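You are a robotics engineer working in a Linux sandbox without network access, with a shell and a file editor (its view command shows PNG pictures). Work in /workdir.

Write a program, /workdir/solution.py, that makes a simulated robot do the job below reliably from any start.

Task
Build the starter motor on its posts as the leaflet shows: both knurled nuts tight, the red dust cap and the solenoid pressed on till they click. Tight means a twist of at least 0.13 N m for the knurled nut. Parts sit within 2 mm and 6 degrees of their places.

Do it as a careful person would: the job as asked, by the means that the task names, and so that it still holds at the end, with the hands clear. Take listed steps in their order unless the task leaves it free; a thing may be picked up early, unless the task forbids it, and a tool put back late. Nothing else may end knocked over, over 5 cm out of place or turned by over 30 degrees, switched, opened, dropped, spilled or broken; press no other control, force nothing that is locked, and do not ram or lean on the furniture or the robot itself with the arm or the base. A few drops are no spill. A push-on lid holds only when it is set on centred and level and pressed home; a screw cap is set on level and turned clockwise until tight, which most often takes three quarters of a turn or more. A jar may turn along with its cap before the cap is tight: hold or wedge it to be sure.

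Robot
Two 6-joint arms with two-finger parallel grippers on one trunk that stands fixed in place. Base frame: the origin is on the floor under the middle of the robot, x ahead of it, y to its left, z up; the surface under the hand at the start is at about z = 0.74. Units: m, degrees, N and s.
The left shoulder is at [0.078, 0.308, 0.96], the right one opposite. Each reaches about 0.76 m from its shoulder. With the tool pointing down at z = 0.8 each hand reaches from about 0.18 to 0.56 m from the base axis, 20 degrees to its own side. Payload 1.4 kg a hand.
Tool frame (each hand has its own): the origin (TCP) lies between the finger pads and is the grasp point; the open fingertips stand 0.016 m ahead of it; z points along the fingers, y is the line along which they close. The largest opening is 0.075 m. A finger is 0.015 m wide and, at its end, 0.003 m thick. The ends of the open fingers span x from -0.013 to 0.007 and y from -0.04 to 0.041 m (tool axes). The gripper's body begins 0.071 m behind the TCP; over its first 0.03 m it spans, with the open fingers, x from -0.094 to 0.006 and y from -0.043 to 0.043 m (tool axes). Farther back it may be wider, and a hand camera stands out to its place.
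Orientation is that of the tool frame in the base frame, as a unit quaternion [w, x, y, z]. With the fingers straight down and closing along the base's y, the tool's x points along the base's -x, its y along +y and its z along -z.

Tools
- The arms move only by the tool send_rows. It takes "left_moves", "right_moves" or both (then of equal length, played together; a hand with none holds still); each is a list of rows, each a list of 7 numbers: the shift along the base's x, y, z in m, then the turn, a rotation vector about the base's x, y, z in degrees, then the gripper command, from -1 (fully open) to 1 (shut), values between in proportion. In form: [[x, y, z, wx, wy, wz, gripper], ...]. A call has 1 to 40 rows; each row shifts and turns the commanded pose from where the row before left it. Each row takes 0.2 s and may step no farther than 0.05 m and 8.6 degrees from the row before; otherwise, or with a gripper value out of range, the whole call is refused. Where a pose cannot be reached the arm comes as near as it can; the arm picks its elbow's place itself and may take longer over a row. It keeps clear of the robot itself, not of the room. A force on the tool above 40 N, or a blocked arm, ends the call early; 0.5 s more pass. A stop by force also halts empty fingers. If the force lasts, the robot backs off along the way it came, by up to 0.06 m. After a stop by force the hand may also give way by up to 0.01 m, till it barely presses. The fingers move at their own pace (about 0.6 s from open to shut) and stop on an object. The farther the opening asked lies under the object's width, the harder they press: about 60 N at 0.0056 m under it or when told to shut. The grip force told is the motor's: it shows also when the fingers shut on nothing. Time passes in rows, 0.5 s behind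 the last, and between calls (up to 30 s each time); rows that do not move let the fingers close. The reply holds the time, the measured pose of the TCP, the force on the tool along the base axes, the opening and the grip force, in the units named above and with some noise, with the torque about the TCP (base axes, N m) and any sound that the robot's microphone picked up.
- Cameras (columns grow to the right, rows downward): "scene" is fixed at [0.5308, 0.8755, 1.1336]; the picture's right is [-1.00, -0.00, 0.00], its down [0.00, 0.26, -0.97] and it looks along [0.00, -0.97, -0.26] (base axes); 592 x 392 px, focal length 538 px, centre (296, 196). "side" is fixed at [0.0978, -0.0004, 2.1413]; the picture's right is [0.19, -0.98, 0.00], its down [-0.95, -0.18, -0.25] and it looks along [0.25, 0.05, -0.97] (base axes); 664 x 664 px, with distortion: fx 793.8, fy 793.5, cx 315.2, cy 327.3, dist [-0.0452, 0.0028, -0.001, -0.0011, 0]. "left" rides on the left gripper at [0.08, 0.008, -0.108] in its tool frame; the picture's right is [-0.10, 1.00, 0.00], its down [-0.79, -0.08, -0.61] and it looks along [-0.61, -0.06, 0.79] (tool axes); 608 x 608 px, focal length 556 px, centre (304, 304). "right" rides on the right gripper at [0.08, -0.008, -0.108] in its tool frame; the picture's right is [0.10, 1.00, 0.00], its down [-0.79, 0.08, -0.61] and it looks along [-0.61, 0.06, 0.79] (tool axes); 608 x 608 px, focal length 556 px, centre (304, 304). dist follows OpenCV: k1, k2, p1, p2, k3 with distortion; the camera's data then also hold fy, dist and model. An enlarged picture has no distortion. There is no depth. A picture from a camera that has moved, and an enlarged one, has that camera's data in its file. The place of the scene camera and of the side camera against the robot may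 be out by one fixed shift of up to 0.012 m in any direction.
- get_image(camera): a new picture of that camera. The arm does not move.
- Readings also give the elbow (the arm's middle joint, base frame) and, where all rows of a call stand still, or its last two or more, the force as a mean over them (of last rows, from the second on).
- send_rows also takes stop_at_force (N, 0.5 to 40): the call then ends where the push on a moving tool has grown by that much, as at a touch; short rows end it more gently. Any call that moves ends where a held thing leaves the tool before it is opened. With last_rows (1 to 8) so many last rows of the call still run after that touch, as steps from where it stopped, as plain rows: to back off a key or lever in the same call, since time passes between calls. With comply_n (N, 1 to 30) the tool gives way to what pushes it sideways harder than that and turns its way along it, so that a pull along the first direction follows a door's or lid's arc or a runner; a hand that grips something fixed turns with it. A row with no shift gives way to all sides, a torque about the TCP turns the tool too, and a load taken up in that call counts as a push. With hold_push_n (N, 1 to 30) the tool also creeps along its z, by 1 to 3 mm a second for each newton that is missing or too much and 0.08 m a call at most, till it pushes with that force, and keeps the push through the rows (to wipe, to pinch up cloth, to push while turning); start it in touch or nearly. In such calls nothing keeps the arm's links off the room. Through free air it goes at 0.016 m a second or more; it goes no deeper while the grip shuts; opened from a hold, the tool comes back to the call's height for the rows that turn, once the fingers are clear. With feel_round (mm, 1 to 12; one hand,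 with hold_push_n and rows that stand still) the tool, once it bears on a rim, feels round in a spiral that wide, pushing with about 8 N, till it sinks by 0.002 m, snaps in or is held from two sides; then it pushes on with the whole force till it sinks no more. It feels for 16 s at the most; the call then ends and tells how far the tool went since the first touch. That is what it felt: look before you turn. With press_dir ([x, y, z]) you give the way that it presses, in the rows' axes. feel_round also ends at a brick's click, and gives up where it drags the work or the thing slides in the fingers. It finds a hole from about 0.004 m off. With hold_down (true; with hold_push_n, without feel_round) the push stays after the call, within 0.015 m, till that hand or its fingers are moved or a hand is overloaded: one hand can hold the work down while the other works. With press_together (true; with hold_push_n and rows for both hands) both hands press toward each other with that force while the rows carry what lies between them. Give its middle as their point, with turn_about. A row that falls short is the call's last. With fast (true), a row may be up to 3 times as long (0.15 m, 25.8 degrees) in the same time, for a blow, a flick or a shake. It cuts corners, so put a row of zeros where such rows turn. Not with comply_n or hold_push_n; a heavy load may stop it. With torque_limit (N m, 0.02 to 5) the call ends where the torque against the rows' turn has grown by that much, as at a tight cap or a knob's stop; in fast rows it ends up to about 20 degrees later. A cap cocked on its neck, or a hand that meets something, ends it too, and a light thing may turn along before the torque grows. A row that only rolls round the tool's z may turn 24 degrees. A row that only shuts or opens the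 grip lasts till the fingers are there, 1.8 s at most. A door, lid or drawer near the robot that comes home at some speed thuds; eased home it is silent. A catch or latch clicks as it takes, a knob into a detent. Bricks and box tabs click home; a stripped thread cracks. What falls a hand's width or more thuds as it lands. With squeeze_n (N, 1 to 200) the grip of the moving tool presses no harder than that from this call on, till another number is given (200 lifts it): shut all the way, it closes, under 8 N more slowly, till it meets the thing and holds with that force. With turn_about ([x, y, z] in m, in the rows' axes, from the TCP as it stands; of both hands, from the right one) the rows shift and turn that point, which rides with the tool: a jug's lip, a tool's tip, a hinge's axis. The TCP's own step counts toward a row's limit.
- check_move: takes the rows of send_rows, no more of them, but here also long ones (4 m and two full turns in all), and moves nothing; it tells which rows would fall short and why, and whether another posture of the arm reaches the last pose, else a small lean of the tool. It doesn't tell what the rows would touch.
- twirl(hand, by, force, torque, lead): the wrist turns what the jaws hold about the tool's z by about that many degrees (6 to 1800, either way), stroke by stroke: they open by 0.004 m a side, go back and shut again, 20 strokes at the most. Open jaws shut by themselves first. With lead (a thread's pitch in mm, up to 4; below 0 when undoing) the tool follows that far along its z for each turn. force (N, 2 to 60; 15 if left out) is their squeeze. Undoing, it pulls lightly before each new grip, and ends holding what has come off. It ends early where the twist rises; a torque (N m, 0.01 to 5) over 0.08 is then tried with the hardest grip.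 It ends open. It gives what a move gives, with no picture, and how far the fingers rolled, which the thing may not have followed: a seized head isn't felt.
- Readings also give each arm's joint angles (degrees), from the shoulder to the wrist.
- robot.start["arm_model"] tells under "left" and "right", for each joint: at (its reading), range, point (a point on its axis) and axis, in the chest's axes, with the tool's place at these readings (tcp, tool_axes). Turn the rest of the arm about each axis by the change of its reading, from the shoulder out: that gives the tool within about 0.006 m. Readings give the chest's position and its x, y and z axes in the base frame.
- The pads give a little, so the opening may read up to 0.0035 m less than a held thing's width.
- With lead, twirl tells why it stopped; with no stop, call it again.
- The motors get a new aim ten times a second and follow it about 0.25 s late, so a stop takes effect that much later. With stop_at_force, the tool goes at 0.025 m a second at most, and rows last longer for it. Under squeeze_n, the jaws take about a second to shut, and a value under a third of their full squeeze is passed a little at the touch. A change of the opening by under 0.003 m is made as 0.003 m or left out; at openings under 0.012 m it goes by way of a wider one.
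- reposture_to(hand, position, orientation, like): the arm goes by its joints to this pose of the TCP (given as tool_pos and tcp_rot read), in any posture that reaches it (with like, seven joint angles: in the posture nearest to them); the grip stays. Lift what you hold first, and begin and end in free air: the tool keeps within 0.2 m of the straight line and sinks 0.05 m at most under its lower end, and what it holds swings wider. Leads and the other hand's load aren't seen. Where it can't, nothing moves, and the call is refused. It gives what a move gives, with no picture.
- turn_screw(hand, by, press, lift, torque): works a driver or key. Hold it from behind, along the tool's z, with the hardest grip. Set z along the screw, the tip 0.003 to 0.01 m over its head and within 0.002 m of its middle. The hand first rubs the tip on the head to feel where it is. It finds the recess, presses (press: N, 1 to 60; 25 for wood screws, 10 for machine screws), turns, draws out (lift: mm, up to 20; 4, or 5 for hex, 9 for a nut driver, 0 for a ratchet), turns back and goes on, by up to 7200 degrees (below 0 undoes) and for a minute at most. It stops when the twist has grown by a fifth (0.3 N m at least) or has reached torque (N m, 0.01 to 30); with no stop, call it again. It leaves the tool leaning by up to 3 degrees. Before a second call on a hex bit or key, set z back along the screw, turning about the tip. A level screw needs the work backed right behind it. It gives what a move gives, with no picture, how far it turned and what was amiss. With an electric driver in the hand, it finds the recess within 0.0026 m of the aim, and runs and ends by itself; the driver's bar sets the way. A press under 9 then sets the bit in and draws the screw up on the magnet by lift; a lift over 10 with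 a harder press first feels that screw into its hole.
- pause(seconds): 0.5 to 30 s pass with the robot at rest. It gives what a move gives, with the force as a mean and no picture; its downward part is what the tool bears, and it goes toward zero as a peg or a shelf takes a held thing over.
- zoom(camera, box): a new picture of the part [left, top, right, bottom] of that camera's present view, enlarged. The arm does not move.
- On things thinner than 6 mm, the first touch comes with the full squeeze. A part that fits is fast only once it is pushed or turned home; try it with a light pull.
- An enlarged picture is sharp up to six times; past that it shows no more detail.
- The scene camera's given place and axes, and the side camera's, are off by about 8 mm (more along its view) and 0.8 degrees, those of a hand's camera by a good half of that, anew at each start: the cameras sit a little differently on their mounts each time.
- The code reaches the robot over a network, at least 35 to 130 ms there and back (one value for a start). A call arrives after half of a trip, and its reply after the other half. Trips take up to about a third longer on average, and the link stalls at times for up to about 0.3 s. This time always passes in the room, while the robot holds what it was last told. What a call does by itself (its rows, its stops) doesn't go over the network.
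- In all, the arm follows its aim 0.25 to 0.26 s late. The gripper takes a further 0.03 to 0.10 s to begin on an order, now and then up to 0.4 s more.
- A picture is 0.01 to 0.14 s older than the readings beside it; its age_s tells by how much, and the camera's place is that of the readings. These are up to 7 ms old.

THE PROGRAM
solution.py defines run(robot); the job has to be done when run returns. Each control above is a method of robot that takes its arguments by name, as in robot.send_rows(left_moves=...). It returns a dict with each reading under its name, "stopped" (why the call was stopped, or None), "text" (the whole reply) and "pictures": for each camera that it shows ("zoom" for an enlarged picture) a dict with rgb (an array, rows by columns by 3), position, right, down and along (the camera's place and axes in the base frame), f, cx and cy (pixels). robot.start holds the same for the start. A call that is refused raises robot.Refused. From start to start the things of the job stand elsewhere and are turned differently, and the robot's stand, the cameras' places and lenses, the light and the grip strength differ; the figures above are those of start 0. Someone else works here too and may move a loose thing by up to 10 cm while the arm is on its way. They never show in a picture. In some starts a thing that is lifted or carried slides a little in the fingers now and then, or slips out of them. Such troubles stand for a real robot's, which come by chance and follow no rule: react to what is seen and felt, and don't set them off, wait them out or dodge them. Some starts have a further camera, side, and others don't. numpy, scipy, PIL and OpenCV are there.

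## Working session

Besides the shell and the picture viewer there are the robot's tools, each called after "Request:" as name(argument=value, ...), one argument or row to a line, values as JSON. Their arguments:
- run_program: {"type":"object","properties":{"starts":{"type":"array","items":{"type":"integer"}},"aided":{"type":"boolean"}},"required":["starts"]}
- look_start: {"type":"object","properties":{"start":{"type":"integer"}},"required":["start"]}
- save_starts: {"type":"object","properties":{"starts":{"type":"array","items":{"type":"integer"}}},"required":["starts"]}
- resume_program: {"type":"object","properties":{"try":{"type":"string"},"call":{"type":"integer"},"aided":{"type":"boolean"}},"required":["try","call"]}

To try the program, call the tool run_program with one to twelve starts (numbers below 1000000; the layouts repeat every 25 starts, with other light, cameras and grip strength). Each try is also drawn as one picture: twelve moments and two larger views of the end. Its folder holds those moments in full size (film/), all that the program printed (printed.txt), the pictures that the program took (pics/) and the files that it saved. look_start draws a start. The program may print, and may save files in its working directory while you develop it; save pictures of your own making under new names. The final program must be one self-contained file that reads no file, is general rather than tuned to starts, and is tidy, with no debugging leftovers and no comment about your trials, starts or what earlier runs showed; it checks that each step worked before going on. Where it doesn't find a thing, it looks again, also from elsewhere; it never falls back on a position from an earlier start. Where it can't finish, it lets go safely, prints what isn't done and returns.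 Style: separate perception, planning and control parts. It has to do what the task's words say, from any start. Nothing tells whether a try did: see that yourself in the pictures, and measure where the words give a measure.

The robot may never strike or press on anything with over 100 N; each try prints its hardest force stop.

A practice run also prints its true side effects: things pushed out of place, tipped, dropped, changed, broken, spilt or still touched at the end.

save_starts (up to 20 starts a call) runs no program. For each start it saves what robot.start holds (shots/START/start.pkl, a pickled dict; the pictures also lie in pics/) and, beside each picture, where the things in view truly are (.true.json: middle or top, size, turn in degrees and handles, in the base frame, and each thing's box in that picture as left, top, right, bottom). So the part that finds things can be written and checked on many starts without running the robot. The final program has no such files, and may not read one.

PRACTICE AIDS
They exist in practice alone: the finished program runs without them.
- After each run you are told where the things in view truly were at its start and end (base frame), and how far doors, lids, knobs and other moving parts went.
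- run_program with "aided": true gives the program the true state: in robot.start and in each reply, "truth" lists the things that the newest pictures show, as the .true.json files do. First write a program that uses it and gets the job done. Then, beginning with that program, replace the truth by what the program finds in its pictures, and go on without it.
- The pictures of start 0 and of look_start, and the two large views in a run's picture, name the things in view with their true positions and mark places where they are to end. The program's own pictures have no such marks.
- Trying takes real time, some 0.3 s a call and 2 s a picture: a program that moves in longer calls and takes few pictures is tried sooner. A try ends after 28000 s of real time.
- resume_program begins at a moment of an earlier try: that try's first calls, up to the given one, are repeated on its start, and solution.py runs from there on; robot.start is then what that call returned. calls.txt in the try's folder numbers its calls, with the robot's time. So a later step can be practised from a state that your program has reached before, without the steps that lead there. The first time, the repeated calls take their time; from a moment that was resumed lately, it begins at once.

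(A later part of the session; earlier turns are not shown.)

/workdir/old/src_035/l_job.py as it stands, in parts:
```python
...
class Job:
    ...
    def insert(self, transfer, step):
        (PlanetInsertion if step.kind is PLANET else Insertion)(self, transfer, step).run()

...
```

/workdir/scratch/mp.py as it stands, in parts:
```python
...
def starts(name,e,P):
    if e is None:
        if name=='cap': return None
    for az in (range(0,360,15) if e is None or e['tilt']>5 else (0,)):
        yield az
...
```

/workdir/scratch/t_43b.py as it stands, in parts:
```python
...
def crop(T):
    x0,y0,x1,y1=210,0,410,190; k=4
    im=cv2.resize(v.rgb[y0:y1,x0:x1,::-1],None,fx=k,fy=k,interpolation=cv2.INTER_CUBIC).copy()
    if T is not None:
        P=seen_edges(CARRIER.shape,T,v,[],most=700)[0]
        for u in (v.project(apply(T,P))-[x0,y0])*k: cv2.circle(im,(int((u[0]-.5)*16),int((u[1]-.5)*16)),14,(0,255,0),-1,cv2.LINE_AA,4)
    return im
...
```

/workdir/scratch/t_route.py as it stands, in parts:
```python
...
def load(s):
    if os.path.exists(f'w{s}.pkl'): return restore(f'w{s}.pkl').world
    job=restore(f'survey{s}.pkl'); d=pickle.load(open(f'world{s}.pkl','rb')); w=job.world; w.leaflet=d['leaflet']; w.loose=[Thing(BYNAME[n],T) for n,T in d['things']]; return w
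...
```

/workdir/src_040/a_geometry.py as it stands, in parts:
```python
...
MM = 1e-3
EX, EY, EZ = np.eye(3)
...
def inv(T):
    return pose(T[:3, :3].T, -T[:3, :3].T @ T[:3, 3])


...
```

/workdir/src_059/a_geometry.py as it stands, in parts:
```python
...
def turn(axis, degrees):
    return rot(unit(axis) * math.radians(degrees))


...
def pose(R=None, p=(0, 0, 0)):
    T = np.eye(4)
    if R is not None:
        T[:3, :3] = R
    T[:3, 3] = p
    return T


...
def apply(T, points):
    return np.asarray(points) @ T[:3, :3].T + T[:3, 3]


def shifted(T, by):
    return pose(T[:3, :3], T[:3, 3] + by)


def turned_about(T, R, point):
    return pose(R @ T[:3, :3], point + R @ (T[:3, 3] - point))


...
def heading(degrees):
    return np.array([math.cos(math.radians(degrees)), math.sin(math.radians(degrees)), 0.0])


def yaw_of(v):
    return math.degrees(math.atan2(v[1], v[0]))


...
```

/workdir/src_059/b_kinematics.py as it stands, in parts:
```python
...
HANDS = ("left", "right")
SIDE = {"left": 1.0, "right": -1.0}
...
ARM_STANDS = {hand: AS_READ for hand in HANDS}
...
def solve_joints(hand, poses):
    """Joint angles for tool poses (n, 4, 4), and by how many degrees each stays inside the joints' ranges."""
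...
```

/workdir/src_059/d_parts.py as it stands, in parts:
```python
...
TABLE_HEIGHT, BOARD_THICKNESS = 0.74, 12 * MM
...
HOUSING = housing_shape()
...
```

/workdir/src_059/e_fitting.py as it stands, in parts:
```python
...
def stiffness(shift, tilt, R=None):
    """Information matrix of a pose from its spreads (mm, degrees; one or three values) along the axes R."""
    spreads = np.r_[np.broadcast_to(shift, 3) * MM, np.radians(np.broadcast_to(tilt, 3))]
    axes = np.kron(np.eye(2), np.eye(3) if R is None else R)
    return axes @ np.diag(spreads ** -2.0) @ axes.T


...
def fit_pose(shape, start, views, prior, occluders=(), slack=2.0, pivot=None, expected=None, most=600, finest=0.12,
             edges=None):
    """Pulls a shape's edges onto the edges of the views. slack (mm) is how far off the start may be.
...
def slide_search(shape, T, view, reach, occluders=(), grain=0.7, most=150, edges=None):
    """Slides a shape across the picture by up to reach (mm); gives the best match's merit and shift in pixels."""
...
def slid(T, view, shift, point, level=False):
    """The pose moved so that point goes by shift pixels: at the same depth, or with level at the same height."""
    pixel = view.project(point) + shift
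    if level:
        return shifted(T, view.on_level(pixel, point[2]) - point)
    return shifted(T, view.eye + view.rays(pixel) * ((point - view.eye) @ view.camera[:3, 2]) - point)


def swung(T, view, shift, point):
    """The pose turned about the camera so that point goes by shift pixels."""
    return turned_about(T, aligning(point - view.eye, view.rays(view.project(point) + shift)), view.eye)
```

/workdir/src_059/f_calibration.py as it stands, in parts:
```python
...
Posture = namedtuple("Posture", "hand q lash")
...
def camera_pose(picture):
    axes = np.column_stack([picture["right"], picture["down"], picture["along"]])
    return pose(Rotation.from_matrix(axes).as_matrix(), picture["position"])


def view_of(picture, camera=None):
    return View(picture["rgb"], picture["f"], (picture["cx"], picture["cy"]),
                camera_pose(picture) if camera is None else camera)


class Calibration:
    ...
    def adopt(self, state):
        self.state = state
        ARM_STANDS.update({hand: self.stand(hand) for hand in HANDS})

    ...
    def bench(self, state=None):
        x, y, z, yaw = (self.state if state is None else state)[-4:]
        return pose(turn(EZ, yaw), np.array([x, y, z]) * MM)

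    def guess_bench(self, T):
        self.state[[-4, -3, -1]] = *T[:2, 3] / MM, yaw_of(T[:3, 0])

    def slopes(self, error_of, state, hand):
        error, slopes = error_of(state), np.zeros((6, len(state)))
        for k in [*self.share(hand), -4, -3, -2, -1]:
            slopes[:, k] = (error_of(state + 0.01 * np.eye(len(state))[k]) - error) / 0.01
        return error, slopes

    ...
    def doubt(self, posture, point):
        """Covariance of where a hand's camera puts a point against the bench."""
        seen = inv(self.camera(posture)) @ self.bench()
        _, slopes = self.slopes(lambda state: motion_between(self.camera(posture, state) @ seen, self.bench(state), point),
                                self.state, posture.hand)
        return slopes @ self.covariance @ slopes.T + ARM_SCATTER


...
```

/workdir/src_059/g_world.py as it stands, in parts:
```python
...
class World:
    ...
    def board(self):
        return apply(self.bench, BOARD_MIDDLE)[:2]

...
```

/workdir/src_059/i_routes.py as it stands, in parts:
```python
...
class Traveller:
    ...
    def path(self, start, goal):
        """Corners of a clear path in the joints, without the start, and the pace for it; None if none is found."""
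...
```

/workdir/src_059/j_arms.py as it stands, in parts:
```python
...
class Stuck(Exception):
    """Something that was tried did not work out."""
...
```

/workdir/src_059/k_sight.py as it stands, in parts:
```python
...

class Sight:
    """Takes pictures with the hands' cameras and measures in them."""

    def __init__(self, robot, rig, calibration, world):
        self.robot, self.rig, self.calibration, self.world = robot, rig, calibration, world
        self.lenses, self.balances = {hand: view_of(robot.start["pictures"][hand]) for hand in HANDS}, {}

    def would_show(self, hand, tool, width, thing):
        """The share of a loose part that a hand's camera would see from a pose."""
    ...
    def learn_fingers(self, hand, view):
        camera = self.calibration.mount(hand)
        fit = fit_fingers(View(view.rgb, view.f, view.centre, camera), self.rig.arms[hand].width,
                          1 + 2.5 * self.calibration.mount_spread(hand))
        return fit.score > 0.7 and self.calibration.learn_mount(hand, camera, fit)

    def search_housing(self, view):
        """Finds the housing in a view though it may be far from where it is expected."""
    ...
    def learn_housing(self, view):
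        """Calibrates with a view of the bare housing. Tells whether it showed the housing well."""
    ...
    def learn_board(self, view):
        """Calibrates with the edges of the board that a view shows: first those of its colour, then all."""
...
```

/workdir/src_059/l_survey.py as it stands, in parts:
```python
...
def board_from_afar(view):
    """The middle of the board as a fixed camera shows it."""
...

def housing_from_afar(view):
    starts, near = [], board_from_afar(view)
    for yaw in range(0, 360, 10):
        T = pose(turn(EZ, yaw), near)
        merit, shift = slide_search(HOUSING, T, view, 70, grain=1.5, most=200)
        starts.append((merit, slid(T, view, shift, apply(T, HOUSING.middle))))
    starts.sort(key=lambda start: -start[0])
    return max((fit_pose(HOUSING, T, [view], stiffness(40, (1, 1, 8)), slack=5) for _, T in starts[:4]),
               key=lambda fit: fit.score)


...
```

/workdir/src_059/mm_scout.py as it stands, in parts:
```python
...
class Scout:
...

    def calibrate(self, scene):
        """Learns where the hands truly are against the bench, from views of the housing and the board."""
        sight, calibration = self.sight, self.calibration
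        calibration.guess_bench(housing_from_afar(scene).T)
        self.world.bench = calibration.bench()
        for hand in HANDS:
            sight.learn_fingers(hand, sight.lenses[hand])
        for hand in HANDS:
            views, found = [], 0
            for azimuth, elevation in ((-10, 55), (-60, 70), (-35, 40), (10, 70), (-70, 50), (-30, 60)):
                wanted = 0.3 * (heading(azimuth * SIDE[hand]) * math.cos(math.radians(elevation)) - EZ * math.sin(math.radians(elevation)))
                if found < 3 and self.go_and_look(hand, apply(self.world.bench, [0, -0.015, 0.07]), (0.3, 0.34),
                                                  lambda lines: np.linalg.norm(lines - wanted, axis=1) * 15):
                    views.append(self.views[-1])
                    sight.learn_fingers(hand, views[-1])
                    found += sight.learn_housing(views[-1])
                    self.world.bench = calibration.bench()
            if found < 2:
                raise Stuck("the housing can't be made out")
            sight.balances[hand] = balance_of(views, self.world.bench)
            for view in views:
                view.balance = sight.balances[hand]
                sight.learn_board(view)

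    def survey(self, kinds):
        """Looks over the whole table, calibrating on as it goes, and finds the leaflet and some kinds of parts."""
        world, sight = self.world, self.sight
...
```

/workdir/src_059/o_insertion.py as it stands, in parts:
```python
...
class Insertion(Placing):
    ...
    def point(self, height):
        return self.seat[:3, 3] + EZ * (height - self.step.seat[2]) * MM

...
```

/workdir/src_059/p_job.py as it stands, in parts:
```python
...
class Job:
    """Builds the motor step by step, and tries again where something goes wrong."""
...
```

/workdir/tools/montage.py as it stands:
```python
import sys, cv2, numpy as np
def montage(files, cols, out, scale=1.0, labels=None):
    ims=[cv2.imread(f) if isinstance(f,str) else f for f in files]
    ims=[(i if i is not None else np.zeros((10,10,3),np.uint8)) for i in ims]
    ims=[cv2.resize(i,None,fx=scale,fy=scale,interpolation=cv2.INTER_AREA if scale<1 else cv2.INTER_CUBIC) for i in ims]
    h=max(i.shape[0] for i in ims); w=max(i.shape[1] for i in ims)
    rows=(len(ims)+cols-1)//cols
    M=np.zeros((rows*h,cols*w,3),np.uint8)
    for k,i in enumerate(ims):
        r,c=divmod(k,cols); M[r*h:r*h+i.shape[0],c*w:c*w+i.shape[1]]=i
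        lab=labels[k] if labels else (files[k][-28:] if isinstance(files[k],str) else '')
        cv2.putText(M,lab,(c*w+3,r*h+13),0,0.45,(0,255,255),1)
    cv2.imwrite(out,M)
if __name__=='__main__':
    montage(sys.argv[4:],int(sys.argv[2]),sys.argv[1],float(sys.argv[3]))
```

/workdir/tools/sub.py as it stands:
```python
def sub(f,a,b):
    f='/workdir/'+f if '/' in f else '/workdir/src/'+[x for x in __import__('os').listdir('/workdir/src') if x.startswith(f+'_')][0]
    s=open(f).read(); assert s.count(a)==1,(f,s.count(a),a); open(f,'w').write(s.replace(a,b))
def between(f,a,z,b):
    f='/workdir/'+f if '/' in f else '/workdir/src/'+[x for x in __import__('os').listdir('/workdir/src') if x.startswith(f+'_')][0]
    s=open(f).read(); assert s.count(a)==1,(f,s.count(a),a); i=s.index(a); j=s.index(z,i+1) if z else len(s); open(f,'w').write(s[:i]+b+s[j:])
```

```bash
cd /workdir; cmp solution.py solution_059.py && echo same; ls runs/059_start141/pics runs/059_start141/film runs/059_start137/film; cd runs/059_start141/pics; python3 /workdir/tools/montage.py /workdir/scratch/m141.png 4 0.6 $(ls *.png | sort -n); cd /workdir; sed -n '/def learn_fingers/,/def place/p' src/k_sight.py
```

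```text
same
runs/059_start137/film:
00_0s.png
01_38s.png
02_118s.png
03_170s.png
04_278s.png
05_386s.png
06_606s.png
07_838s.png
08_1031s.png
09_1206s.png
10_1483s.png
11_1681s.png

runs/059_start141/film:
00_0s.png
01_0s.png
02_8s.png
03_8s.png
04_8s.png
05_16s.png
06_16s.png
07_23s.png
08_23s.png
09_23s.png
10_26s.png
11_26s.png

runs/059_start141/pics:
000_left.json
000_left.png
000_right.json
000_right.png
000_scene.json
000_scene.png
000_side.json
000_side.png
003_left.json
003_left.png
006_left.json
006_left.png
008_left.json
008_left.png
011_left.json
011_left.png
013_left.json
013_left.png
016_left.json
016_left.png
    def learn_fingers(self, hand, view):
        camera = self.calibration.mount(hand)
        fit = fit_fingers(View(view.rgb, view.f, view.centre, camera), self.rig.arms[hand].width,
                          1 + 2.5 * self.calibration.mount_spread(hand))
        return fit.score > 0.7 and self.calibration.learn_mount(hand, camera, fit)

    def search_housing(self, view):
        """Finds the housing in a view though it may be far from where it is expected."""
        bench, starts = self.calibration.bench(), []
        middle = apply(bench, HOUSING.middle)
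        reach = min(6 + 3 * math.sqrt(self.calibration.doubt(view.posture, middle).diagonal()[:3].max()) / MM, 80)
        for roll, scale in itertools.product((-5, -2.5, 0, 2.5, 5), (0.9, 0.95, 1, 1.05, 1.1)) if reach > 15 else [(0, 1)]:
            T = shifted(turned_about(bench, turn(middle - view.eye, roll), middle), (middle - view.eye) * (scale - 1))
            merit, shift = slide_search(HOUSING, T, view, reach, grain=1.5, most=200)
            starts.append((merit, swung(T, view, shift, apply(T, HOUSING.middle))))
        starts.sort(key=lambda start: -start[0])
        fit = max((fit_pose(HOUSING, T, [view], stiffness(30, 6), slack=5) for _, T in starts[:3]), key=lambda fit: fit.score)
        return fit_pose(HOUSING, fit.T, [view], stiffness(30, 6), slack=1, most=1200)

    def learn_housing(self, view):
        """Calibrates with a view of the bare housing. Tells whether it showed the housing well."""
        self.place(view, sure=True)
        if len(seen_edges(HOUSING, self.calibration.bench(), view)[0]) < 250:
            return False
        fit = self.search_housing(view)
        note("housing", hand=view.posture.hand, fit=fit, moved=motion_between(self.calibration.bench(), fit.T, fit.point))
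        return fit.score > 0.55 and fit.count > 250 and self.calibration.learn_bench(view, fit)

    def learn_board(self, view):
        """Calibrates with the edges of the board that a view shows: first those of its colour, then all."""
        self.place(view, sure=True)
        bench = self.calibration.bench()
        occluders = [(HOUSING, bench)]
        points = seen_edges(BOARD_TOP, bench, view, occluders)[0]
        if len(points) < 25:
            return False
        blue = cv2.resize(paint_map(view, "board") // 2 + 60, tuple(view.size.tolist()))
        coloured = View(np.dstack([blue] * 3), view.f, view.centre, view.camera)
        coloured.hands = view.hands
        fit = fit_pose(BOARD_TOP, bench, [coloured], stiffness(10, 1.5), occluders, 9, points.mean(0), finest=2)
        fit = fit_pose(BOARD_TOP, fit.T, [view], stiffness(30, 6), occluders, 1.5, points.mean(0))
        note("board", hand=view.posture.hand, fit=fit, moved=motion_between(bench, fit.T, fit.point))
        return fit.score > 0.6 and self.calibration.learn_bench(view, fit)

    def place(self, view, sure=False):
```

View /workdir/scratch/m141.png

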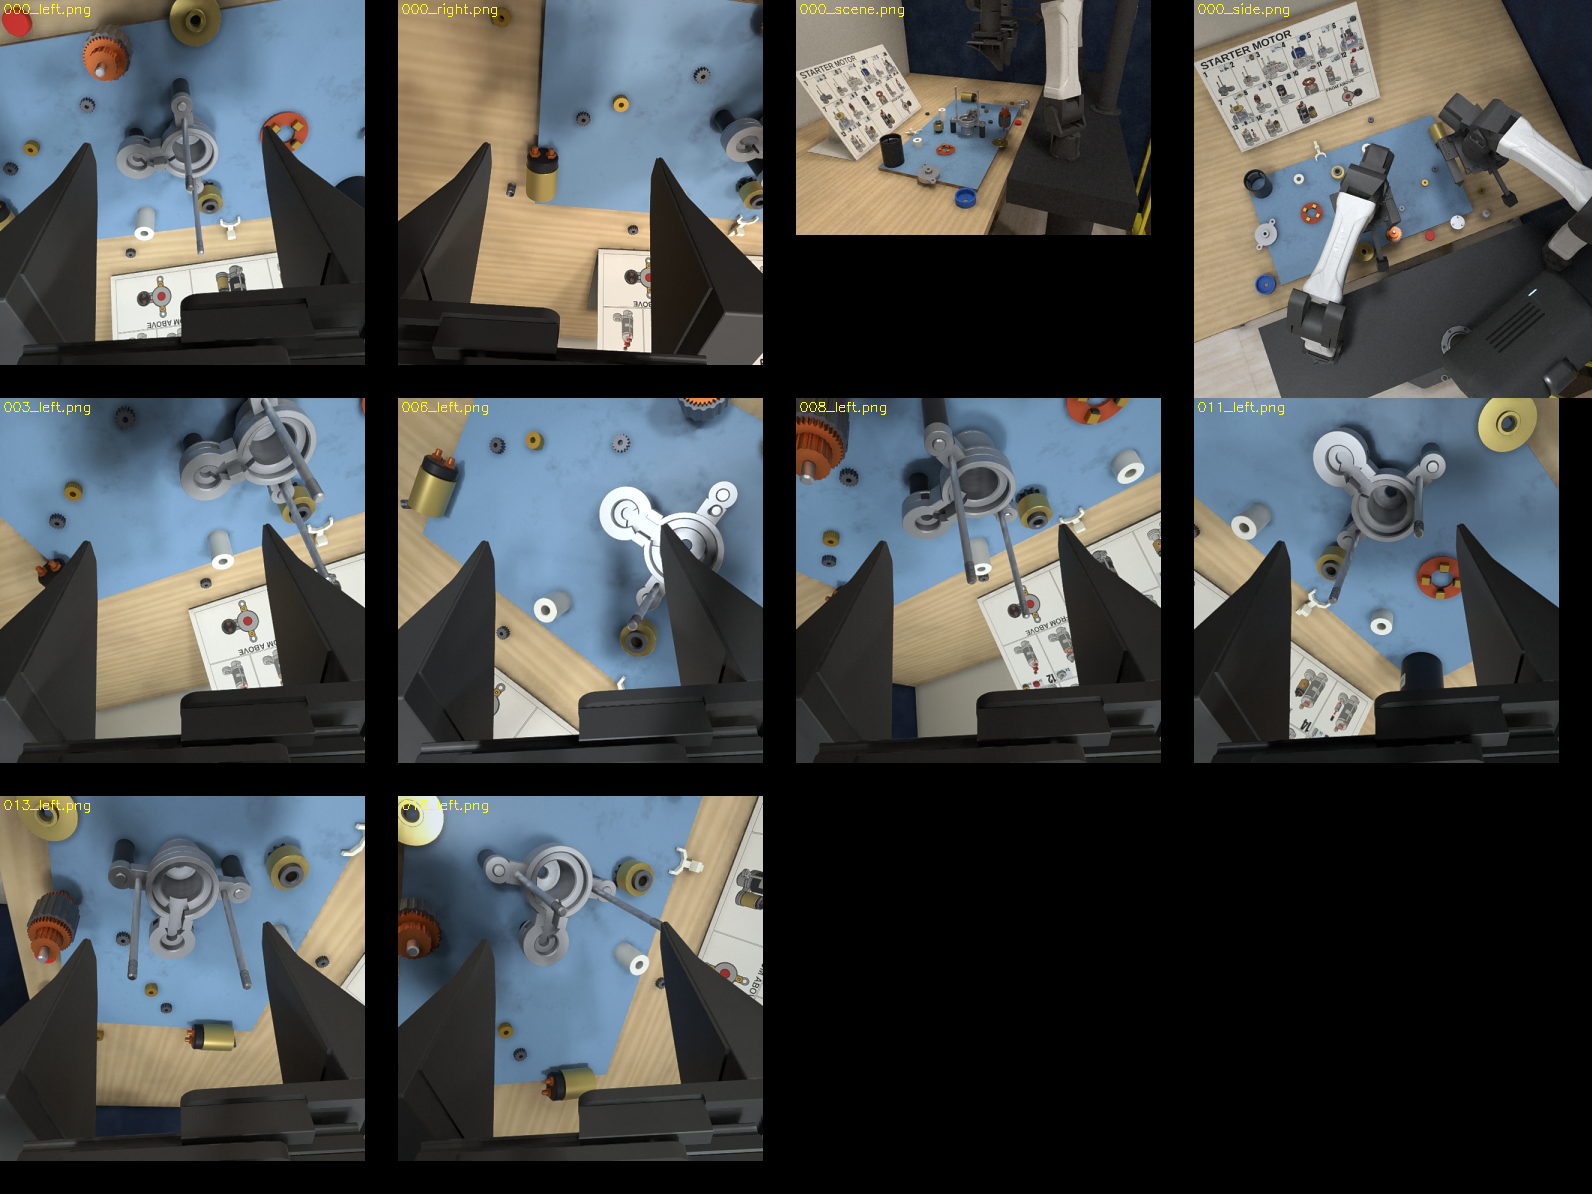

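Request:
save_starts(
  starts=[141],
)

```text
shots/141: start.pkl, pics/000_scene.true.json, pics/000_right.true.json, pics/000_left.true.json, pics/000_side.true.json
```

```bash
cd /workdir; cat src/f_calibration.py; ls shots | wc -l; cd scratch; cat > t_far.py <<'E'
from t_route import *
import json
from PIL import Image
devnote.HOOK[0]=lambda *a,**k:None
st=pickle.load(open('/workdir/shots/141/start.pkl','rb')); v=view_of(st['pictures']['scene'])
print([t for t in (lambda j: j if isinstance(j,list) else next(iter(x for x in j.values() if isinstance(x,list))))(json.load(open('/workdir/shots/141/pics/000_scene.true.json'))) if 'housing' in str(t)])
near=board_from_afar(v); print(near, v.eye); starts=[]
for yaw in range(0,360,10):
    T=pose(turn(EZ,yaw),near); m,s=slide_search(HOUSING,T,v,70,grain=1.5,most=200); starts.append((m,yaw,slid(T,v,s,apply(T,HOUSING.middle))))
starts.sort(key=lambda s:-s[0])
for m,yaw,T in starts[:8]+[s for s in starts if s[1]==0]:
    f=fit_pose(HOUSING,T,[v],stiffness(40,(1,1,8)),slack=5); print(round(m,3),yaw,T[:3,3].round(3),'->',f.T[:3,3].round(3),round(yaw_of(f.T[:3,0])),round(f.score,2))
E
python3 t_far.py
```

```text
from ee_colours import *
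from b_kinematics import *

Posture = namedtuple("Posture", "hand q lash")
USUAL_PLAY = 0.13
ARM_SCATTER = np.diag([(0.55 * MM) ** 2] * 3 + [math.radians(0.14) ** 2] * 3)


def camera_pose(picture):
    axes = np.column_stack([picture["right"], picture["down"], picture["along"]])
    return pose(Rotation.from_matrix(axes).as_matrix(), picture["position"])


def view_of(picture, camera=None):
    return View(picture["rgb"], picture["f"], (picture["cx"], picture["cy"]),
                camera_pose(picture) if camera is None else camera)


class Calibration:
    """Where the hands, their cameras and the bench truly are, learnt from pictures by a Kalman filter.

    For each hand the state holds the joints' offsets (degrees), the play of the first joint (degrees), the error of the
    camera's mount and that of the arm's stand (mm, degrees); then come the bench's position (mm) and turn (degrees)."""

    SPREADS = [0.6, 0.5, 0.6, 2, 2, 2, 0.04] + [3, 3, 5.5, 0.3, 0.3, 0.3] + [9, 2.5, 2, 0.25, 0.4]

    def __init__(self, start):
        self.given_mounts = {hand: inv(arm_chain(hand, joint_reading(start, hand), AS_READ)[0])
                             @ camera_pose(start["pictures"][hand]) for hand in HANDS}
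        usual = [np.r_[0, 0, 0.4, np.zeros(13), 0.2 * SIDE[hand], -0.75] for hand in HANDS]
        self.covariance = np.diag(np.square(2 * self.SPREADS + [200, 200, 2, 10], dtype=float))
        self.adopt(np.r_[usual[0], usual[1], 400, 0, (TABLE_HEIGHT + BOARD_THICKNESS) / MM + 1, 0])

    def adopt(self, state):
        self.state = state
        ARM_STANDS.update({hand: self.stand(hand) for hand in HANDS})

    def share(self, hand):
        return np.arange(len(self.SPREADS)) + len(self.SPREADS) * HANDS.index(hand)

    def of_hand(self, hand, state=None):
        return (self.state if state is None else state)[self.share(hand)]

    def offsets(self, hand, q, lash=0.0, state=None):
        """By how much the true angles of the joints exceed their readings."""
        mine = self.of_hand(hand, state)
        return mine[:6] + sag(hand, q) - np.eye(6)[0] * lash * (USUAL_PLAY + mine[6])

    def mount(self, hand, state=None):
        mine = self.of_hand(hand, state)
        return self.given_mounts[hand] @ pose(rot(np.radians(mine[10:13])), mine[7:10] * MM)

    def mount_spread(self, hand):
        return math.sqrt(self.covariance.diagonal()[self.share(hand)[7:10]].max())

    def stand(self, hand, state=None):
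        mine = self.of_hand(hand, state)
        return nudged(AS_READ, np.r_[mine[13:16] * MM, np.radians(mine[16:]), 0], SHOULDER * [1, SIDE[hand], 1])

    def tool(self, posture, state=None):
        hand, q, lash = posture
        return arm_chain(hand, q + self.offsets(hand, q, lash, state), self.stand(hand, state))[0]

    def camera(self, posture, state=None):
        return self.tool(posture, state) @ self.mount(posture.hand, state)

    def bench(self, state=None):
        x, y, z, yaw = (self.state if state is None else state)[-4:]
        return pose(turn(EZ, yaw), np.array([x, y, z]) * MM)

    def guess_bench(self, T):
        self.state[[-4, -3, -1]] = *T[:2, 3] / MM, yaw_of(T[:3, 0])

    def slopes(self, error_of, state, hand):
        error, slopes = error_of(state), np.zeros((6, len(state)))
        for k in [*self.share(hand), -4, -3, -2, -1]:
            slopes[:, k] = (error_of(state + 0.01 * np.eye(len(state))[k]) - error) / 0.01
        return error, slopes

    def correct(self, error_of, noise, hand):
        """Takes in one measurement unless it is far out. Tells whether it did."""
        state = self.state
        for _ in range(2):
            error, slopes = self.slopes(error_of, state, hand)
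            error = error + slopes @ (self.state - state)
            weight = np.linalg.inv(slopes @ self.covariance @ slopes.T + noise)
            gain = self.covariance @ slopes.T @ weight
            state = self.state - gain @ error
        if error @ weight @ error > 60:
            return False
        self.adopt(state)
        self.covariance = self.covariance - gain @ slopes @ self.covariance
        return True

    def learn_bench(self, view, fit):
        """Learns from where a hand's camera saw the housing or the board."""
        seen = inv(view.camera) @ fit.T
        return self.correct(lambda state: motion_between(self.camera(view.posture, state) @ seen, self.bench(state), fit.point),
                            fit.covariance(fit.point) + ARM_SCATTER, view.posture.hand)

    def learn_mount(self, hand, camera, fit):
        """Learns from where a camera, taken to sit at a pose in the tool frame, saw its own fingers."""
        seen = inv(camera) @ fit.T
        return self.correct(lambda state: motion_between(self.mount(hand, state) @ seen, np.eye(4), fit.point),
                            fit.covariance(fit.point), hand)

    def doubt(self, posture, point):
        """Covariance of where a hand's camera puts a point against the bench."""
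        seen = inv(self.camera(posture)) @ self.bench()
        _, slopes = self.slopes(lambda state: motion_between(self.camera(posture, state) @ seen, self.bench(state), point),
                                self.state, posture.hand)
        return slopes @ self.covariance @ slopes.T + ARM_SCATTER


def finger_pair(width):
    """The ends of both fingers as one shape in the tool frame."""
    return Shape([solid.placed(pose(p=EY * side * width / 2)) for side in (-1, 1) for solid in FINGERS[side].solids[:4]])


def fit_fingers(view, width, reach):
    """Finds a hand's own fingers in a view whose camera pose is given in the tool frame."""
    shape = finger_pair(width)
    points, tangents, rough, contour = seen_edges(shape, np.eye(4), view, most=2000)
    keep = contour & (points[:, 2] > -45 * MM)
    edges = [e[keep] for e in (points, tangents, rough, contour)]
    starts = []
    for nearer in np.linspace(-reach, reach, 7) * MM:
        T = pose(p=unit(view.eye) * nearer)
        merit, shift = slide_search(shape, T, view, reach, edges=edges, grain=0.4)
        starts.append((merit, slid(T, view, shift, T[:3, 3])))
    start = max(starts, key=lambda s: s[0])[1]
    return fit_pose(shape, start, [view], stiffness(12, 0.4), slack=1.5, pivot=view.eye, expected=np.eye(4), edges=edges)
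28
[]
[ 0.41 -0.    0.75] [0.06 0.9  1.23]
0.148 0 [0.4  0.   0.74] -> [0.39 0.03 0.75] 1 0.53
0.135 350 [0.41 0.01 0.73] -> [ 0.41 -0.01  0.73] -7 0.49
0.127 10 [0.4  0.   0.74] -> [0.4  0.01 0.74] 5 0.5
0.124 30 [ 0.4  -0.    0.75] -> [ 0.41 -0.01  0.74] 32 0.42
0.123 200 [0.4  0.   0.73] -> [0.39 0.03 0.74] -160 0.42
0.121 190 [0.4  0.   0.73] -> [0.39 0.03 0.75] -174 0.44
0.112 20 [0.4  0.   0.74] -> [ 0.4  -0.01  0.74] 16 0.45
0.11 110 [ 0.35 -0.04  0.8 ] -> [ 0.36 -0.06  0.8 ] 106 0.31
0.148 0 [0.4  0.   0.74] -> [0.39 0.03 0.75] 1 0.53
```

```bash
cd /workdir; grep -h " housing " runs/05[468]_*/notes.txt runs/049_*/notes.txt 2>/dev/null | head -3 | cut -c1-160; ls runs/058_start123; cat > scratch/t_cal.py <<'E'
from t_route import *
import json
from PIL import Image
np.set_printoptions(precision=3,suppress=True)
st=pickle.load(open('/workdir/shots/141/start.pkl','rb'))
class R: start=st
def trial(off,names=('003','006','008','011','013','016')):
    job=Job(R()); devnote.HOOK[0]=lambda tag,*a,**k: tag=='housing' and print('  ',k['fit'].scores,k['fit'].count,k['fit'].T[:3,3],end='')
    c,s=job.calibration,job.sight; c.guess_bench(shifted(G,np.r_[off,0]))
    for h in HANDS: s.learn_fingers(h,s.lenses[h])
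    found=0
    for n in names:
        if found>2: break
        f='/workdir/runs/059_start141/pics/%s_left'%n; j=json.load(open(f+'.json')); j['rgb']=np.array(Image.open(f+'.png').convert('RGB'))
        q=solve_joints('left',ARM_STANDS['left']@camera_pose(j)@inv(c.given_mounts['left']))[0][0]
        v=view_of(j); v.posture=Posture('left',q,0.); t0=time.time(); s.learn_fingers('left',v); ok=s.learn_housing(v); found+=ok; print('  ',n,ok,'%.1fs'%(time.time()-t0))
    print(off,c.bench()[:3,3],yaw_of(c.bench()[:3,0]))
devnote.HOOK[0]=lambda *a,**k:None
G=housing_from_afar(view_of(st['pictures']['scene'])).T; print(G[:3,3])
for a in sys.argv[1:]: trial(eval(a))
E
cd scratch; python3 t_cal.py 0,0; grep -h "housing" /workdir/runs/05[468]_*/*.txt | grep -v Stopped | head -8 | cut -c1-150
```

```text
  1 5.0 housing hand left score [0.77] n [1464] moved [ 5.94 14.75 -0.89 -1.68  0.77  1.23]
  2 9.5 housing hand left score [0.78] n [1680] moved [ 0.25 -1.01  0.82 -0.19 -0.69 -0.19]
  3 12.5 housing hand left score [0.81] n [1424] moved [ 0.19 -0.02  0.86  0.08  0.11  0.22]
calls.txt
end.pkl
film
film.png
find066.pkl
log.pkl
notes.txt
pics
printed.txt
s0.pkl
solution.py
[0.39  0.025 0.748]
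   [0.263] 1045.0 [0.353 0.112 0.763]   003 False 0.2s
   [0.58] 1392.0 [0.372 0.108 0.756]   006 True 0.3s
   [0.804] 1479.0 [0.378 0.066 0.756]   008 False 0.3s
   [0.664] 1577.0 [0.387 0.07  0.753]   011 False 0.1s
   [0.788] 1662.0 [0.388 0.069 0.755]   013 False 0.1s
   [0.778] 1539.0 [0.371 0.066 0.74 ]   016 False 0.2s
(0, 0) [0.388 0.081 0.754] 0.45661219292985605
  1 5.0 housing hand left score [0.77] n [1464] moved [ 5.94 14.75 -0.89 -1.68  0.77  1.23]
  2 9.5 housing hand left score [0.78] n [1680] moved [ 0.25 -1.01  0.82 -0.19 -0.69 -0.19]
  3 12.5 housing hand left score [0.81] n [1424] moved [ 0.19 -0.02  0.86  0.08  0.11  0.22]
  7 19.3 housing hand right score [0.73] n [1495] moved [ 3.73  4.91  4.59  2.87 -0.49 -2.23]
  8 23.7 housing hand right score [0.79] n [1669] moved [-0.22  1.48  0.64  0.26 -0.74  0.23]
  9 26.9 housing hand right score [0.77] n [1486] moved [ 0.21 -0.21  0.49 -0.04  0.03 -0.13]
 14 32.6 housing hand right score [0.75] n [873] moved [-1.64  0.88 -0.79  0.25  0.27 -0.26]
 17 41.7 housing hand left score [0.79] n [1422] moved [-0.47 -0.07 -0.07  0.01 -0.12 -0.04]
```

```bash
cd /workdir; python3 -c "
from PIL import Image
im=Image.open('runs/059_start137/film.png'); print(im.size); print(Image.open('runs/059_start137/film/11_1681s.png').size)"
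```

```text
(1280, 1000)
(640, 400)
```

```bash
cd /workdir; cat > scratch/ed5.py <<'E'
import sys; sys.path.insert(0,'/workdir/tools')
from sub import *
between('f','''        usual = [np.r_[0, 0, 0.4''','''    def adopt(''','''        self.begin(pose(p=0.4 * EX))

    def begin(self, bench):
        """Forgets what has been learnt, and starts from a guess of the bench's pose."""
        usual = [np.r_[0, 0, 0.4, np.zeros(13), 0.2 * SIDE[hand], -0.75] for hand in HANDS]
        self.covariance = np.diag(np.square(2 * self.SPREADS + [200, 200, 2, 10], dtype=float))
        self.adopt(np.r_[usual[0], usual[1], bench[:2, 3] / MM, (TABLE_HEIGHT + BOARD_THICKNESS) / MM + 1, yaw_of(bench[:3, 0])])

''')
between('f','    def guess_bench(','    def slopes(','')
between('k','    def search_housing(','    def learn_housing(','''    def search_housing(self, view):
        """Finds the housing in a view though it may be far from where it is expected."""
        bench = self.calibration.bench()
        reach = 6 + 3 * math.sqrt(self.calibration.doubt(view.posture, apply(bench, HOUSING.middle)).diagonal()[:3].max()) / MM
        if reach < 80:
            return fit_housing(view, bench, reach)
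        guesses = [bench] + [shifted(bench, heading(a) * 0.07) for a in range(0, 360, 60)]
        fit = max((fit_housing(view, guess, 80) for guess in guesses), key=lambda fit: fit.score * min(fit.count / 500, 1))
        return max(fit, fit_housing(view, pose(turn(EZ, yaw_of(fit.T[:3, 0])), fit.T[:3, 3]), 20), key=lambda fit: fit.score)

''')
sub('k','''class Sight:''','''def fit_housing(view, bench, reach):
    """Fits the housing in a view that shows it within some reach (mm) of a pose."""
    middle, starts = apply(bench, HOUSING.middle), []
    for roll, scale in itertools.product((-5, -2.5, 0, 2.5, 5), (0.9, 0.95, 1, 1.05, 1.1)) if reach > 15 else [(0, 1)]:
        T = shifted(turned_about(bench, turn(middle - view.eye, roll), middle), (middle - view.eye) * (scale - 1))
        merit, shift = slide_search(HOUSING, T, view, reach, grain=1.5, most=200)
        starts.append((merit, swung(T, view, shift, apply(T, HOUSING.middle))))
    starts.sort(key=lambda start: -start[0])
    fit = max((fit_pose(HOUSING, T, [view], stiffness(30, 6), slack=5) for _, T in starts[:3]), key=lambda fit: fit.score)
    return fit_pose(HOUSING, fit.T, [view], stiffness(30, 6), slack=1, most=1200)


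class Sight:''')
sub('l','''def housing_from_afar(view):
    starts, near = [], board_from_afar(view)
''','''def housing_near(view, near):
    """Fits the housing, however it is turned, in a view that shows it near a point."""
    starts = []
''')
sub('mm','''    def calibrate(self, scene):
        """Learns where the hands truly are against the bench, from views of the housing and the board."""
        sight, calibration = self.sight, self.calibration
        calibration.guess_bench(housing_from_afar(scene).T)
        self.world.bench = calibration.bench()
''','''    def calibrate(self, scene):
        """Learns where the hands truly are against the bench. Where their views don't agree, it begins anew from the best."""
        guess = housing_near(scene, board_from_afar(scene))
        for _ in range(3):
            if self.calibrate_from(guess.T):
                return
            fits = [housing_near(view, guess.T[:3, 3]) for view in self.views]
            guess = max([guess, *fits], key=lambda fit: fit.score * min(fit.count / 250, 1))
        raise Stuck("the housing can't be made out")

    def calibrate_from(self, bench):
        """Calibrates with views of the housing and the board, given a guess of the bench's pose. Tells whether it could."""
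        sight, calibration = self.sight, self.calibration
        calibration.begin(bench)
        self.world.bench, self.views = calibration.bench(), []
''')
sub('mm','''            if found < 2:
                raise Stuck("the housing can't be made out")
''','''            if found < 2:
                return False
''')
sub('mm','''                sight.learn_board(view)

    def survey''','''                sight.learn_board(view)
        return True

    def survey''')
E
python3 scratch/ed5.py; grep -n "guess_bench\|housing_from_afar" src/*.py dev/*.py; cd scratch; sed -i 's/c.guess_bench/c.begin/; s/^G=.*/sc=view_of(st["pictures"]["scene"]); G=housing_near(sc,board_from_afar(sc)).T/' t_cal.py; cat >> t_cal.py <<'E'
trial((0,0),('006','008','011','013'))
for n in ('003','006','008','011','013','016'):
    f='/workdir/runs/059_start141/pics/%s_left'%n; j=json.load(open(f+'.json')); j['rgb']=np.array(Image.open(f+'.png').convert('RGB'))
    for p in (G[:3,3],G[:3,3]+[0,-0.3,0],G[:3,3]+[-0.5,0,0.4]):
        ft=housing_near(view_of(j),p); print(n,round(ft.score,2),ft.count,ft.T[:3,3],round(yaw_of(ft.T[:3,0])),end=' | ')
    print()
E
python3 t_cal.py 0,0 0.03,-0.04 -0.05,0.12 0.3,0.3
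```

```text
   [0.783] 1202.0 [0.374 0.097 0.751]   003 True 1.4s
   [0.83] 1376.0 [0.364 0.108 0.754]   006 True 0.1s
   [0.805] 1479.0 [0.371 0.106 0.753]   008 True 0.1s
(0, 0) [0.37  0.106 0.753] 0.0883048843941309
   [0.677] 1189.0 [0.374 0.098 0.752]   003 True 1.4s
   [0.817] 1362.0 [0.369 0.103 0.755]   006 True 0.1s
   [0.805] 1479.0 [0.371 0.103 0.754]   008 True 0.1s
(0.03, -0.04) [0.369 0.106 0.753] 0.5770413033728892
   [0.783] 1202.0 [0.374 0.097 0.751]   003 True 1.1s
   [0.829] 1376.0 [0.364 0.108 0.754]   006 True 0.1s
   [0.805] 1479.0 [0.371 0.106 0.753]   008 True 0.1s
(-0.05, 0.12) [0.37  0.106 0.753] 0.09714487179224429
   003 False 0.0s
   006 False 0.0s
   008 False 0.0s
   011 False 0.1s
   013 False 0.0s
   016 False 0.0s
(0.3, 0.3) [0.69  0.325 0.753] 1.3921160391842067
   [0.83] 1376.0 [0.374 0.104 0.752]   006 True 1.5s
   [0.805] 1479.0 [0.379 0.099 0.756]   008 True 0.2s
   [0.758] 1564.0 [0.37  0.106 0.752]   011 True 0.1s
(0, 0) [0.37  0.107 0.753] 0.055260370785576725
003 0.32 612.0 [0.382 0.095 0.727] -1 | 003 0.14 416.0 [ 0.403 -0.215  0.734] 69 | 003 0.0 0.0 [20.129 46.086  8.307] 0 | 
006 0.24 827.0 [0.389 0.085 0.719] -9 | 006 0.1 407.0 [ 0.409 -0.214  0.747] 93 | 006 0.0 0.0 [92.839 36.675 29.457] 0 | 
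008 0.3 747.0 [0.401 0.075 0.728] -1 | 008 0.18 281.0 [ 0.389 -0.21   0.705] -130 | 008 0.0 0.0 [ 23.708  73.152 -21.555] 0 | 
011 0.39 800.0 [0.38  0.091 0.759] 0 | 011 0.0 0.0 [ 0.39  -0.275  0.748] 0 | 011 0.0 0.0 [ 79.502 -16.445  36.186] 0 | 
013 0.28 830.0 [0.377 0.069 0.698] 0 | 013 0.18 721.0 [ 0.453 -0.232  0.733] 91 | 013 0.0 0.0 [ 7.152  4.567 -1.552] 0 | 
016 0.39 783.0 [0.384 0.09  0.736] 0 | 016 0.18 672.0 [ 0.439 -0.193  0.749] 130 | 016 0.0 0.0 [57.092 54.251  9.374] 0 | 
```

```bash
cd /workdir; python3 -c "
from PIL import Image
Image.open('runs/059_start137/film.png').crop((0,600,1280,1000)).save('scratch/e137.png')"
```

```text
(no output)
```

View /workdir/scratch/e137.png

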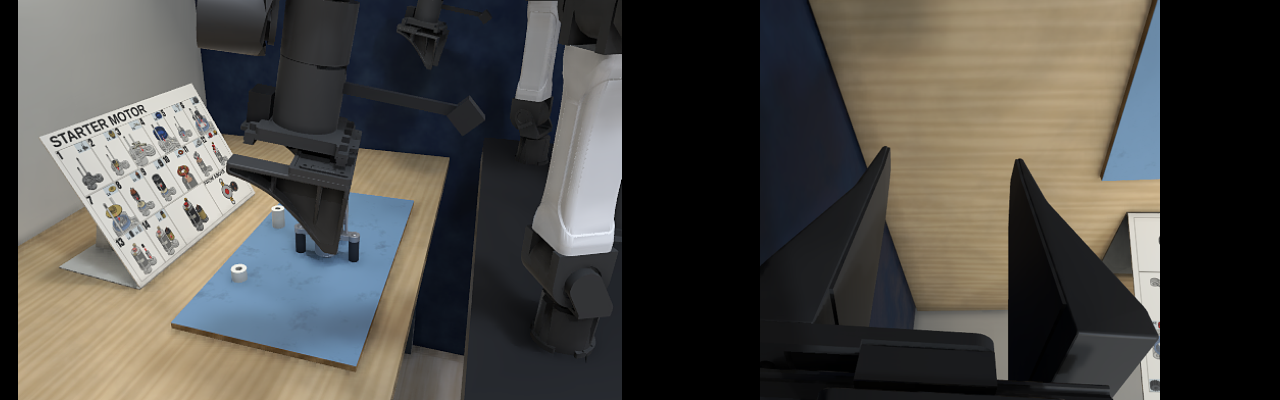

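```bash
cd /workdir; cat > scratch/ed6.py <<'E'
import sys; sys.path.insert(0,'/workdir/tools')
from sub import *
sub('mm','''            fits = [housing_near(view, guess.T[:3, 3]) for view in self.views]
''','''            fits = [fit_housing(view, rough.T, 20) for view in self.views if (rough := housing_near(view, guess.T[:3, 3])).count > 100]
''')
E
python3 scratch/ed6.py; cd scratch; sed -i 's/ft=housing_near(view_of(j),p);/ft=housing_near(view_of(j),p); ft=fit_housing(view_of(j),ft.T,20) if ft.count>100 else ft;/' t_cal.py; python3 t_cal.py | tail -6
cat > ../tools/ends.py <<'E'
import sys,glob,cv2,numpy as np
tiles=[]
for r in sorted(glob.glob('/workdir/runs/%s_start*'%sys.argv[1])):
    fs=sorted(glob.glob(r+'/pics/*.png'),key=lambda f:int(f.split('/')[-1].split('_')[0]))[-2:]
    for f in fs:
        im=cv2.resize(cv2.imread(f),(260,260),interpolation=cv2.INTER_AREA)[::-1,::-1]; im=(255*(im/255.)**0.75).astype(np.uint8).copy()
        cv2.putText(im,r.split('start')[1],(2,15),0,0.6,(0,255,255),2); tiles.append(im)
while len(tiles)%6: tiles.append(tiles[0]*0)
cv2.imwrite('/workdir/scratch/ends.png',np.vstack([np.hstack(tiles[i:i+6]) for i in range(0,len(tiles),6)]))
E
python3 ../tools/ends.py 059
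```

```text
003 0.77 1227.0 [0.372 0.089 0.749] 2 | 003 0.15 880.0 [ 0.399 -0.188  0.745] 65 | 003 0.0 0.0 [20.129 46.086  8.307] 0 | 
006 0.31 1607.0 [0.38  0.094 0.751] -5 | 006 0.15 1049.0 [ 0.422 -0.182  0.76 ] 92 | 006 0.0 0.0 [92.839 36.675 29.457] 0 | 
008 0.8 1479.0 [0.377 0.091 0.754] 2 | 008 0.25 606.0 [ 0.416 -0.251  0.667] -129 | 008 0.0 0.0 [ 23.708  73.152 -21.555] 0 | 
011 0.76 1564.0 [0.381 0.092 0.753] 3 | 011 0.0 0.0 [ 0.39  -0.275  0.748] 0 | 011 0.0 0.0 [ 79.502 -16.445  36.186] 0 | 
013 0.43 1653.0 [0.382 0.095 0.742] 1 | 013 0.2 1414.0 [ 0.476 -0.219  0.712] 91 | 013 0.0 0.0 [ 7.152  4.567 -1.552] 0 | 
016 0.76 1584.0 [0.376 0.095 0.749] 2 | 016 0.22 1350.0 [ 0.486 -0.236  0.74 ] 127 | 016 0.0 0.0 [57.092 54.251  9.374] 0 | 
```

View /workdir/scratch/ends.png

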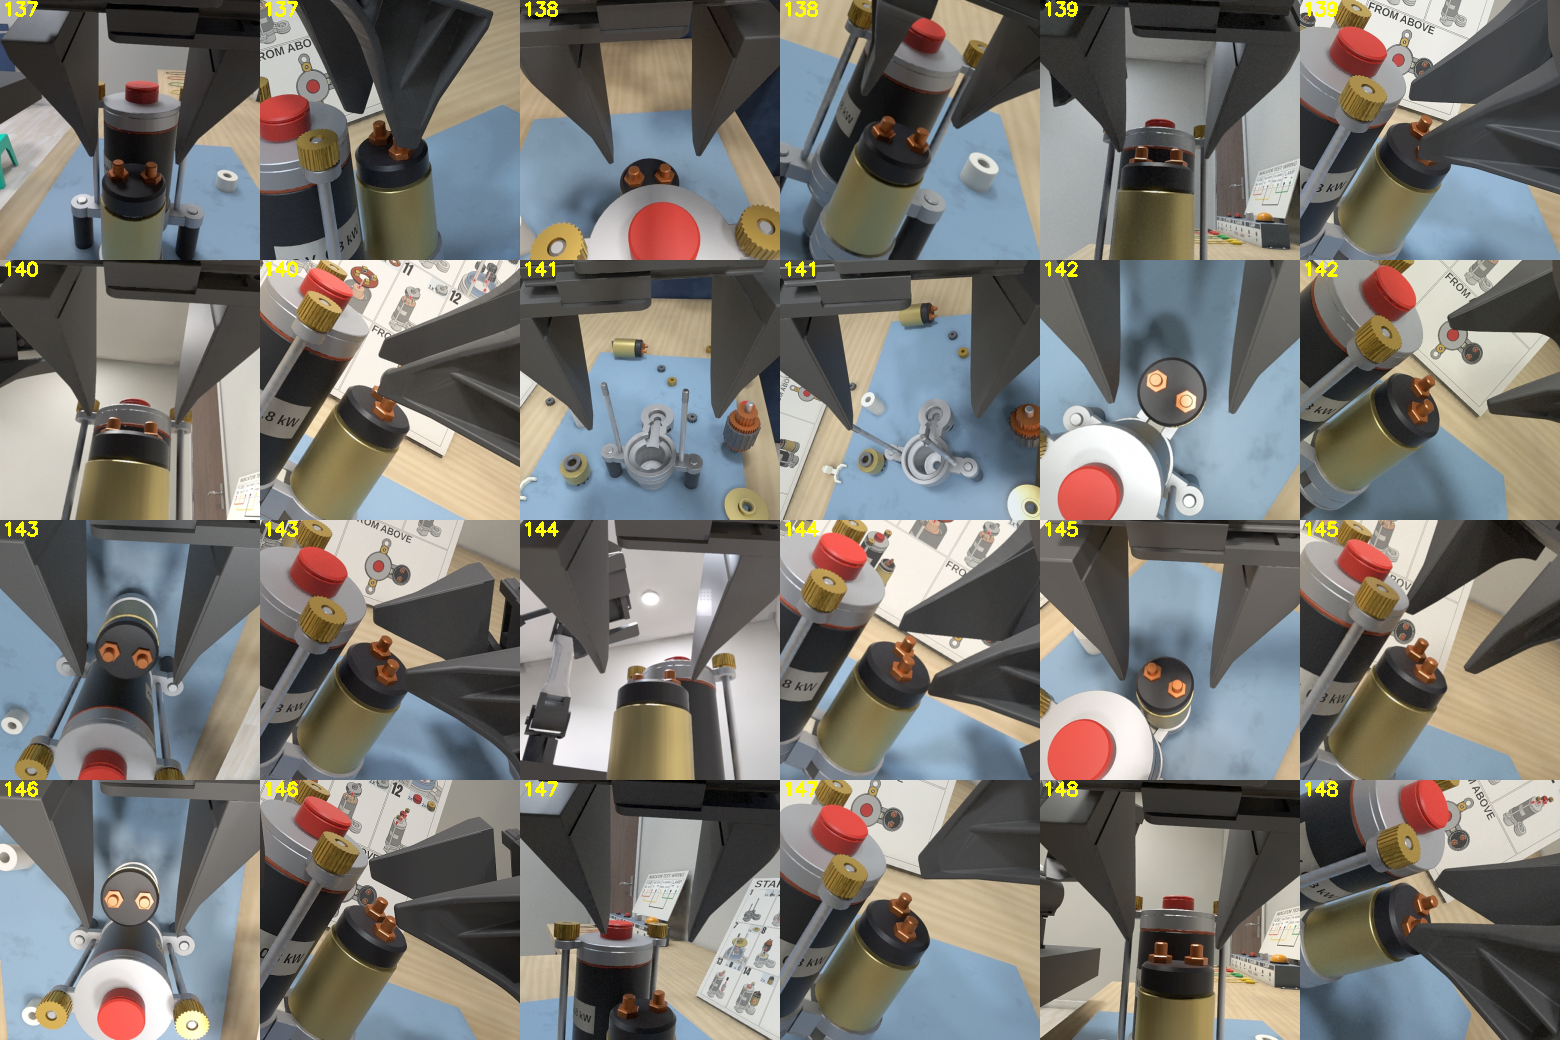

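```bash
cd /workdir; python3 tools/build.py solution_060.py; python3 tools/lint.py solution_060.py; cp -r src src_060; cp solution_060.py solution.py; python3 -c "import solution"; sed -n '/    def calibrate(self/,/    def survey/p' solution.py
```

```text
4324 lines; longest 156
unused local __init__ layer 1877
unused local check hand 2539
unused local check group 2539
unused local goes_in depth 3950
    def calibrate(self, scene):
        """Learns where the hands truly are against the bench. Where their views don't agree, it begins anew from the best."""
        guess = housing_near(scene, board_from_afar(scene))
        for _ in range(3):
            if self.calibrate_from(guess.T):
                return
            fits = [fit_housing(view, rough.T, 20) for view in self.views if (rough := housing_near(view, guess.T[:3, 3])).count > 100]
            guess = max([guess, *fits], key=lambda fit: fit.score * min(fit.count / 250, 1))
        raise Stuck("the housing can't be made out")

    def calibrate_from(self, bench):
        """Calibrates with views of the housing and the board, given a guess of the bench's pose. Tells whether it could."""
        sight, calibration = self.sight, self.calibration
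        calibration.begin(bench)
        self.world.bench, self.views = calibration.bench(), []
        for hand in HANDS:
            sight.learn_fingers(hand, sight.lenses[hand])
        for hand in HANDS:
            views, found = [], 0
            for azimuth, elevation in ((-10, 55), (-60, 70), (-35, 40), (10, 70), (-70, 50), (-30, 60)):
                wanted = 0.3 * (heading(azimuth * SIDE[hand]) * math.cos(math.radians(elevation)) - EZ * math.sin(math.radians(elevation)))
                if found < 3 and self.go_and_look(hand, apply(self.world.bench, [0, -0.015, 0.07]), (0.3, 0.34),
                                                  lambda lines: np.linalg.norm(lines - wanted, axis=1) * 15):
                    views.append(self.views[-1])
                    sight.learn_fingers(hand, views[-1])
                    found += sight.learn_housing(views[-1])
                    self.world.bench = calibration.bench()
            if found < 2:
                return False
            sight.balances[hand] = balance_of(views, self.world.bench)
            for view in views:
                view.balance = sight.balances[hand]
                sight.learn_board(view)
        return True

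    def survey(self, kinds):
```

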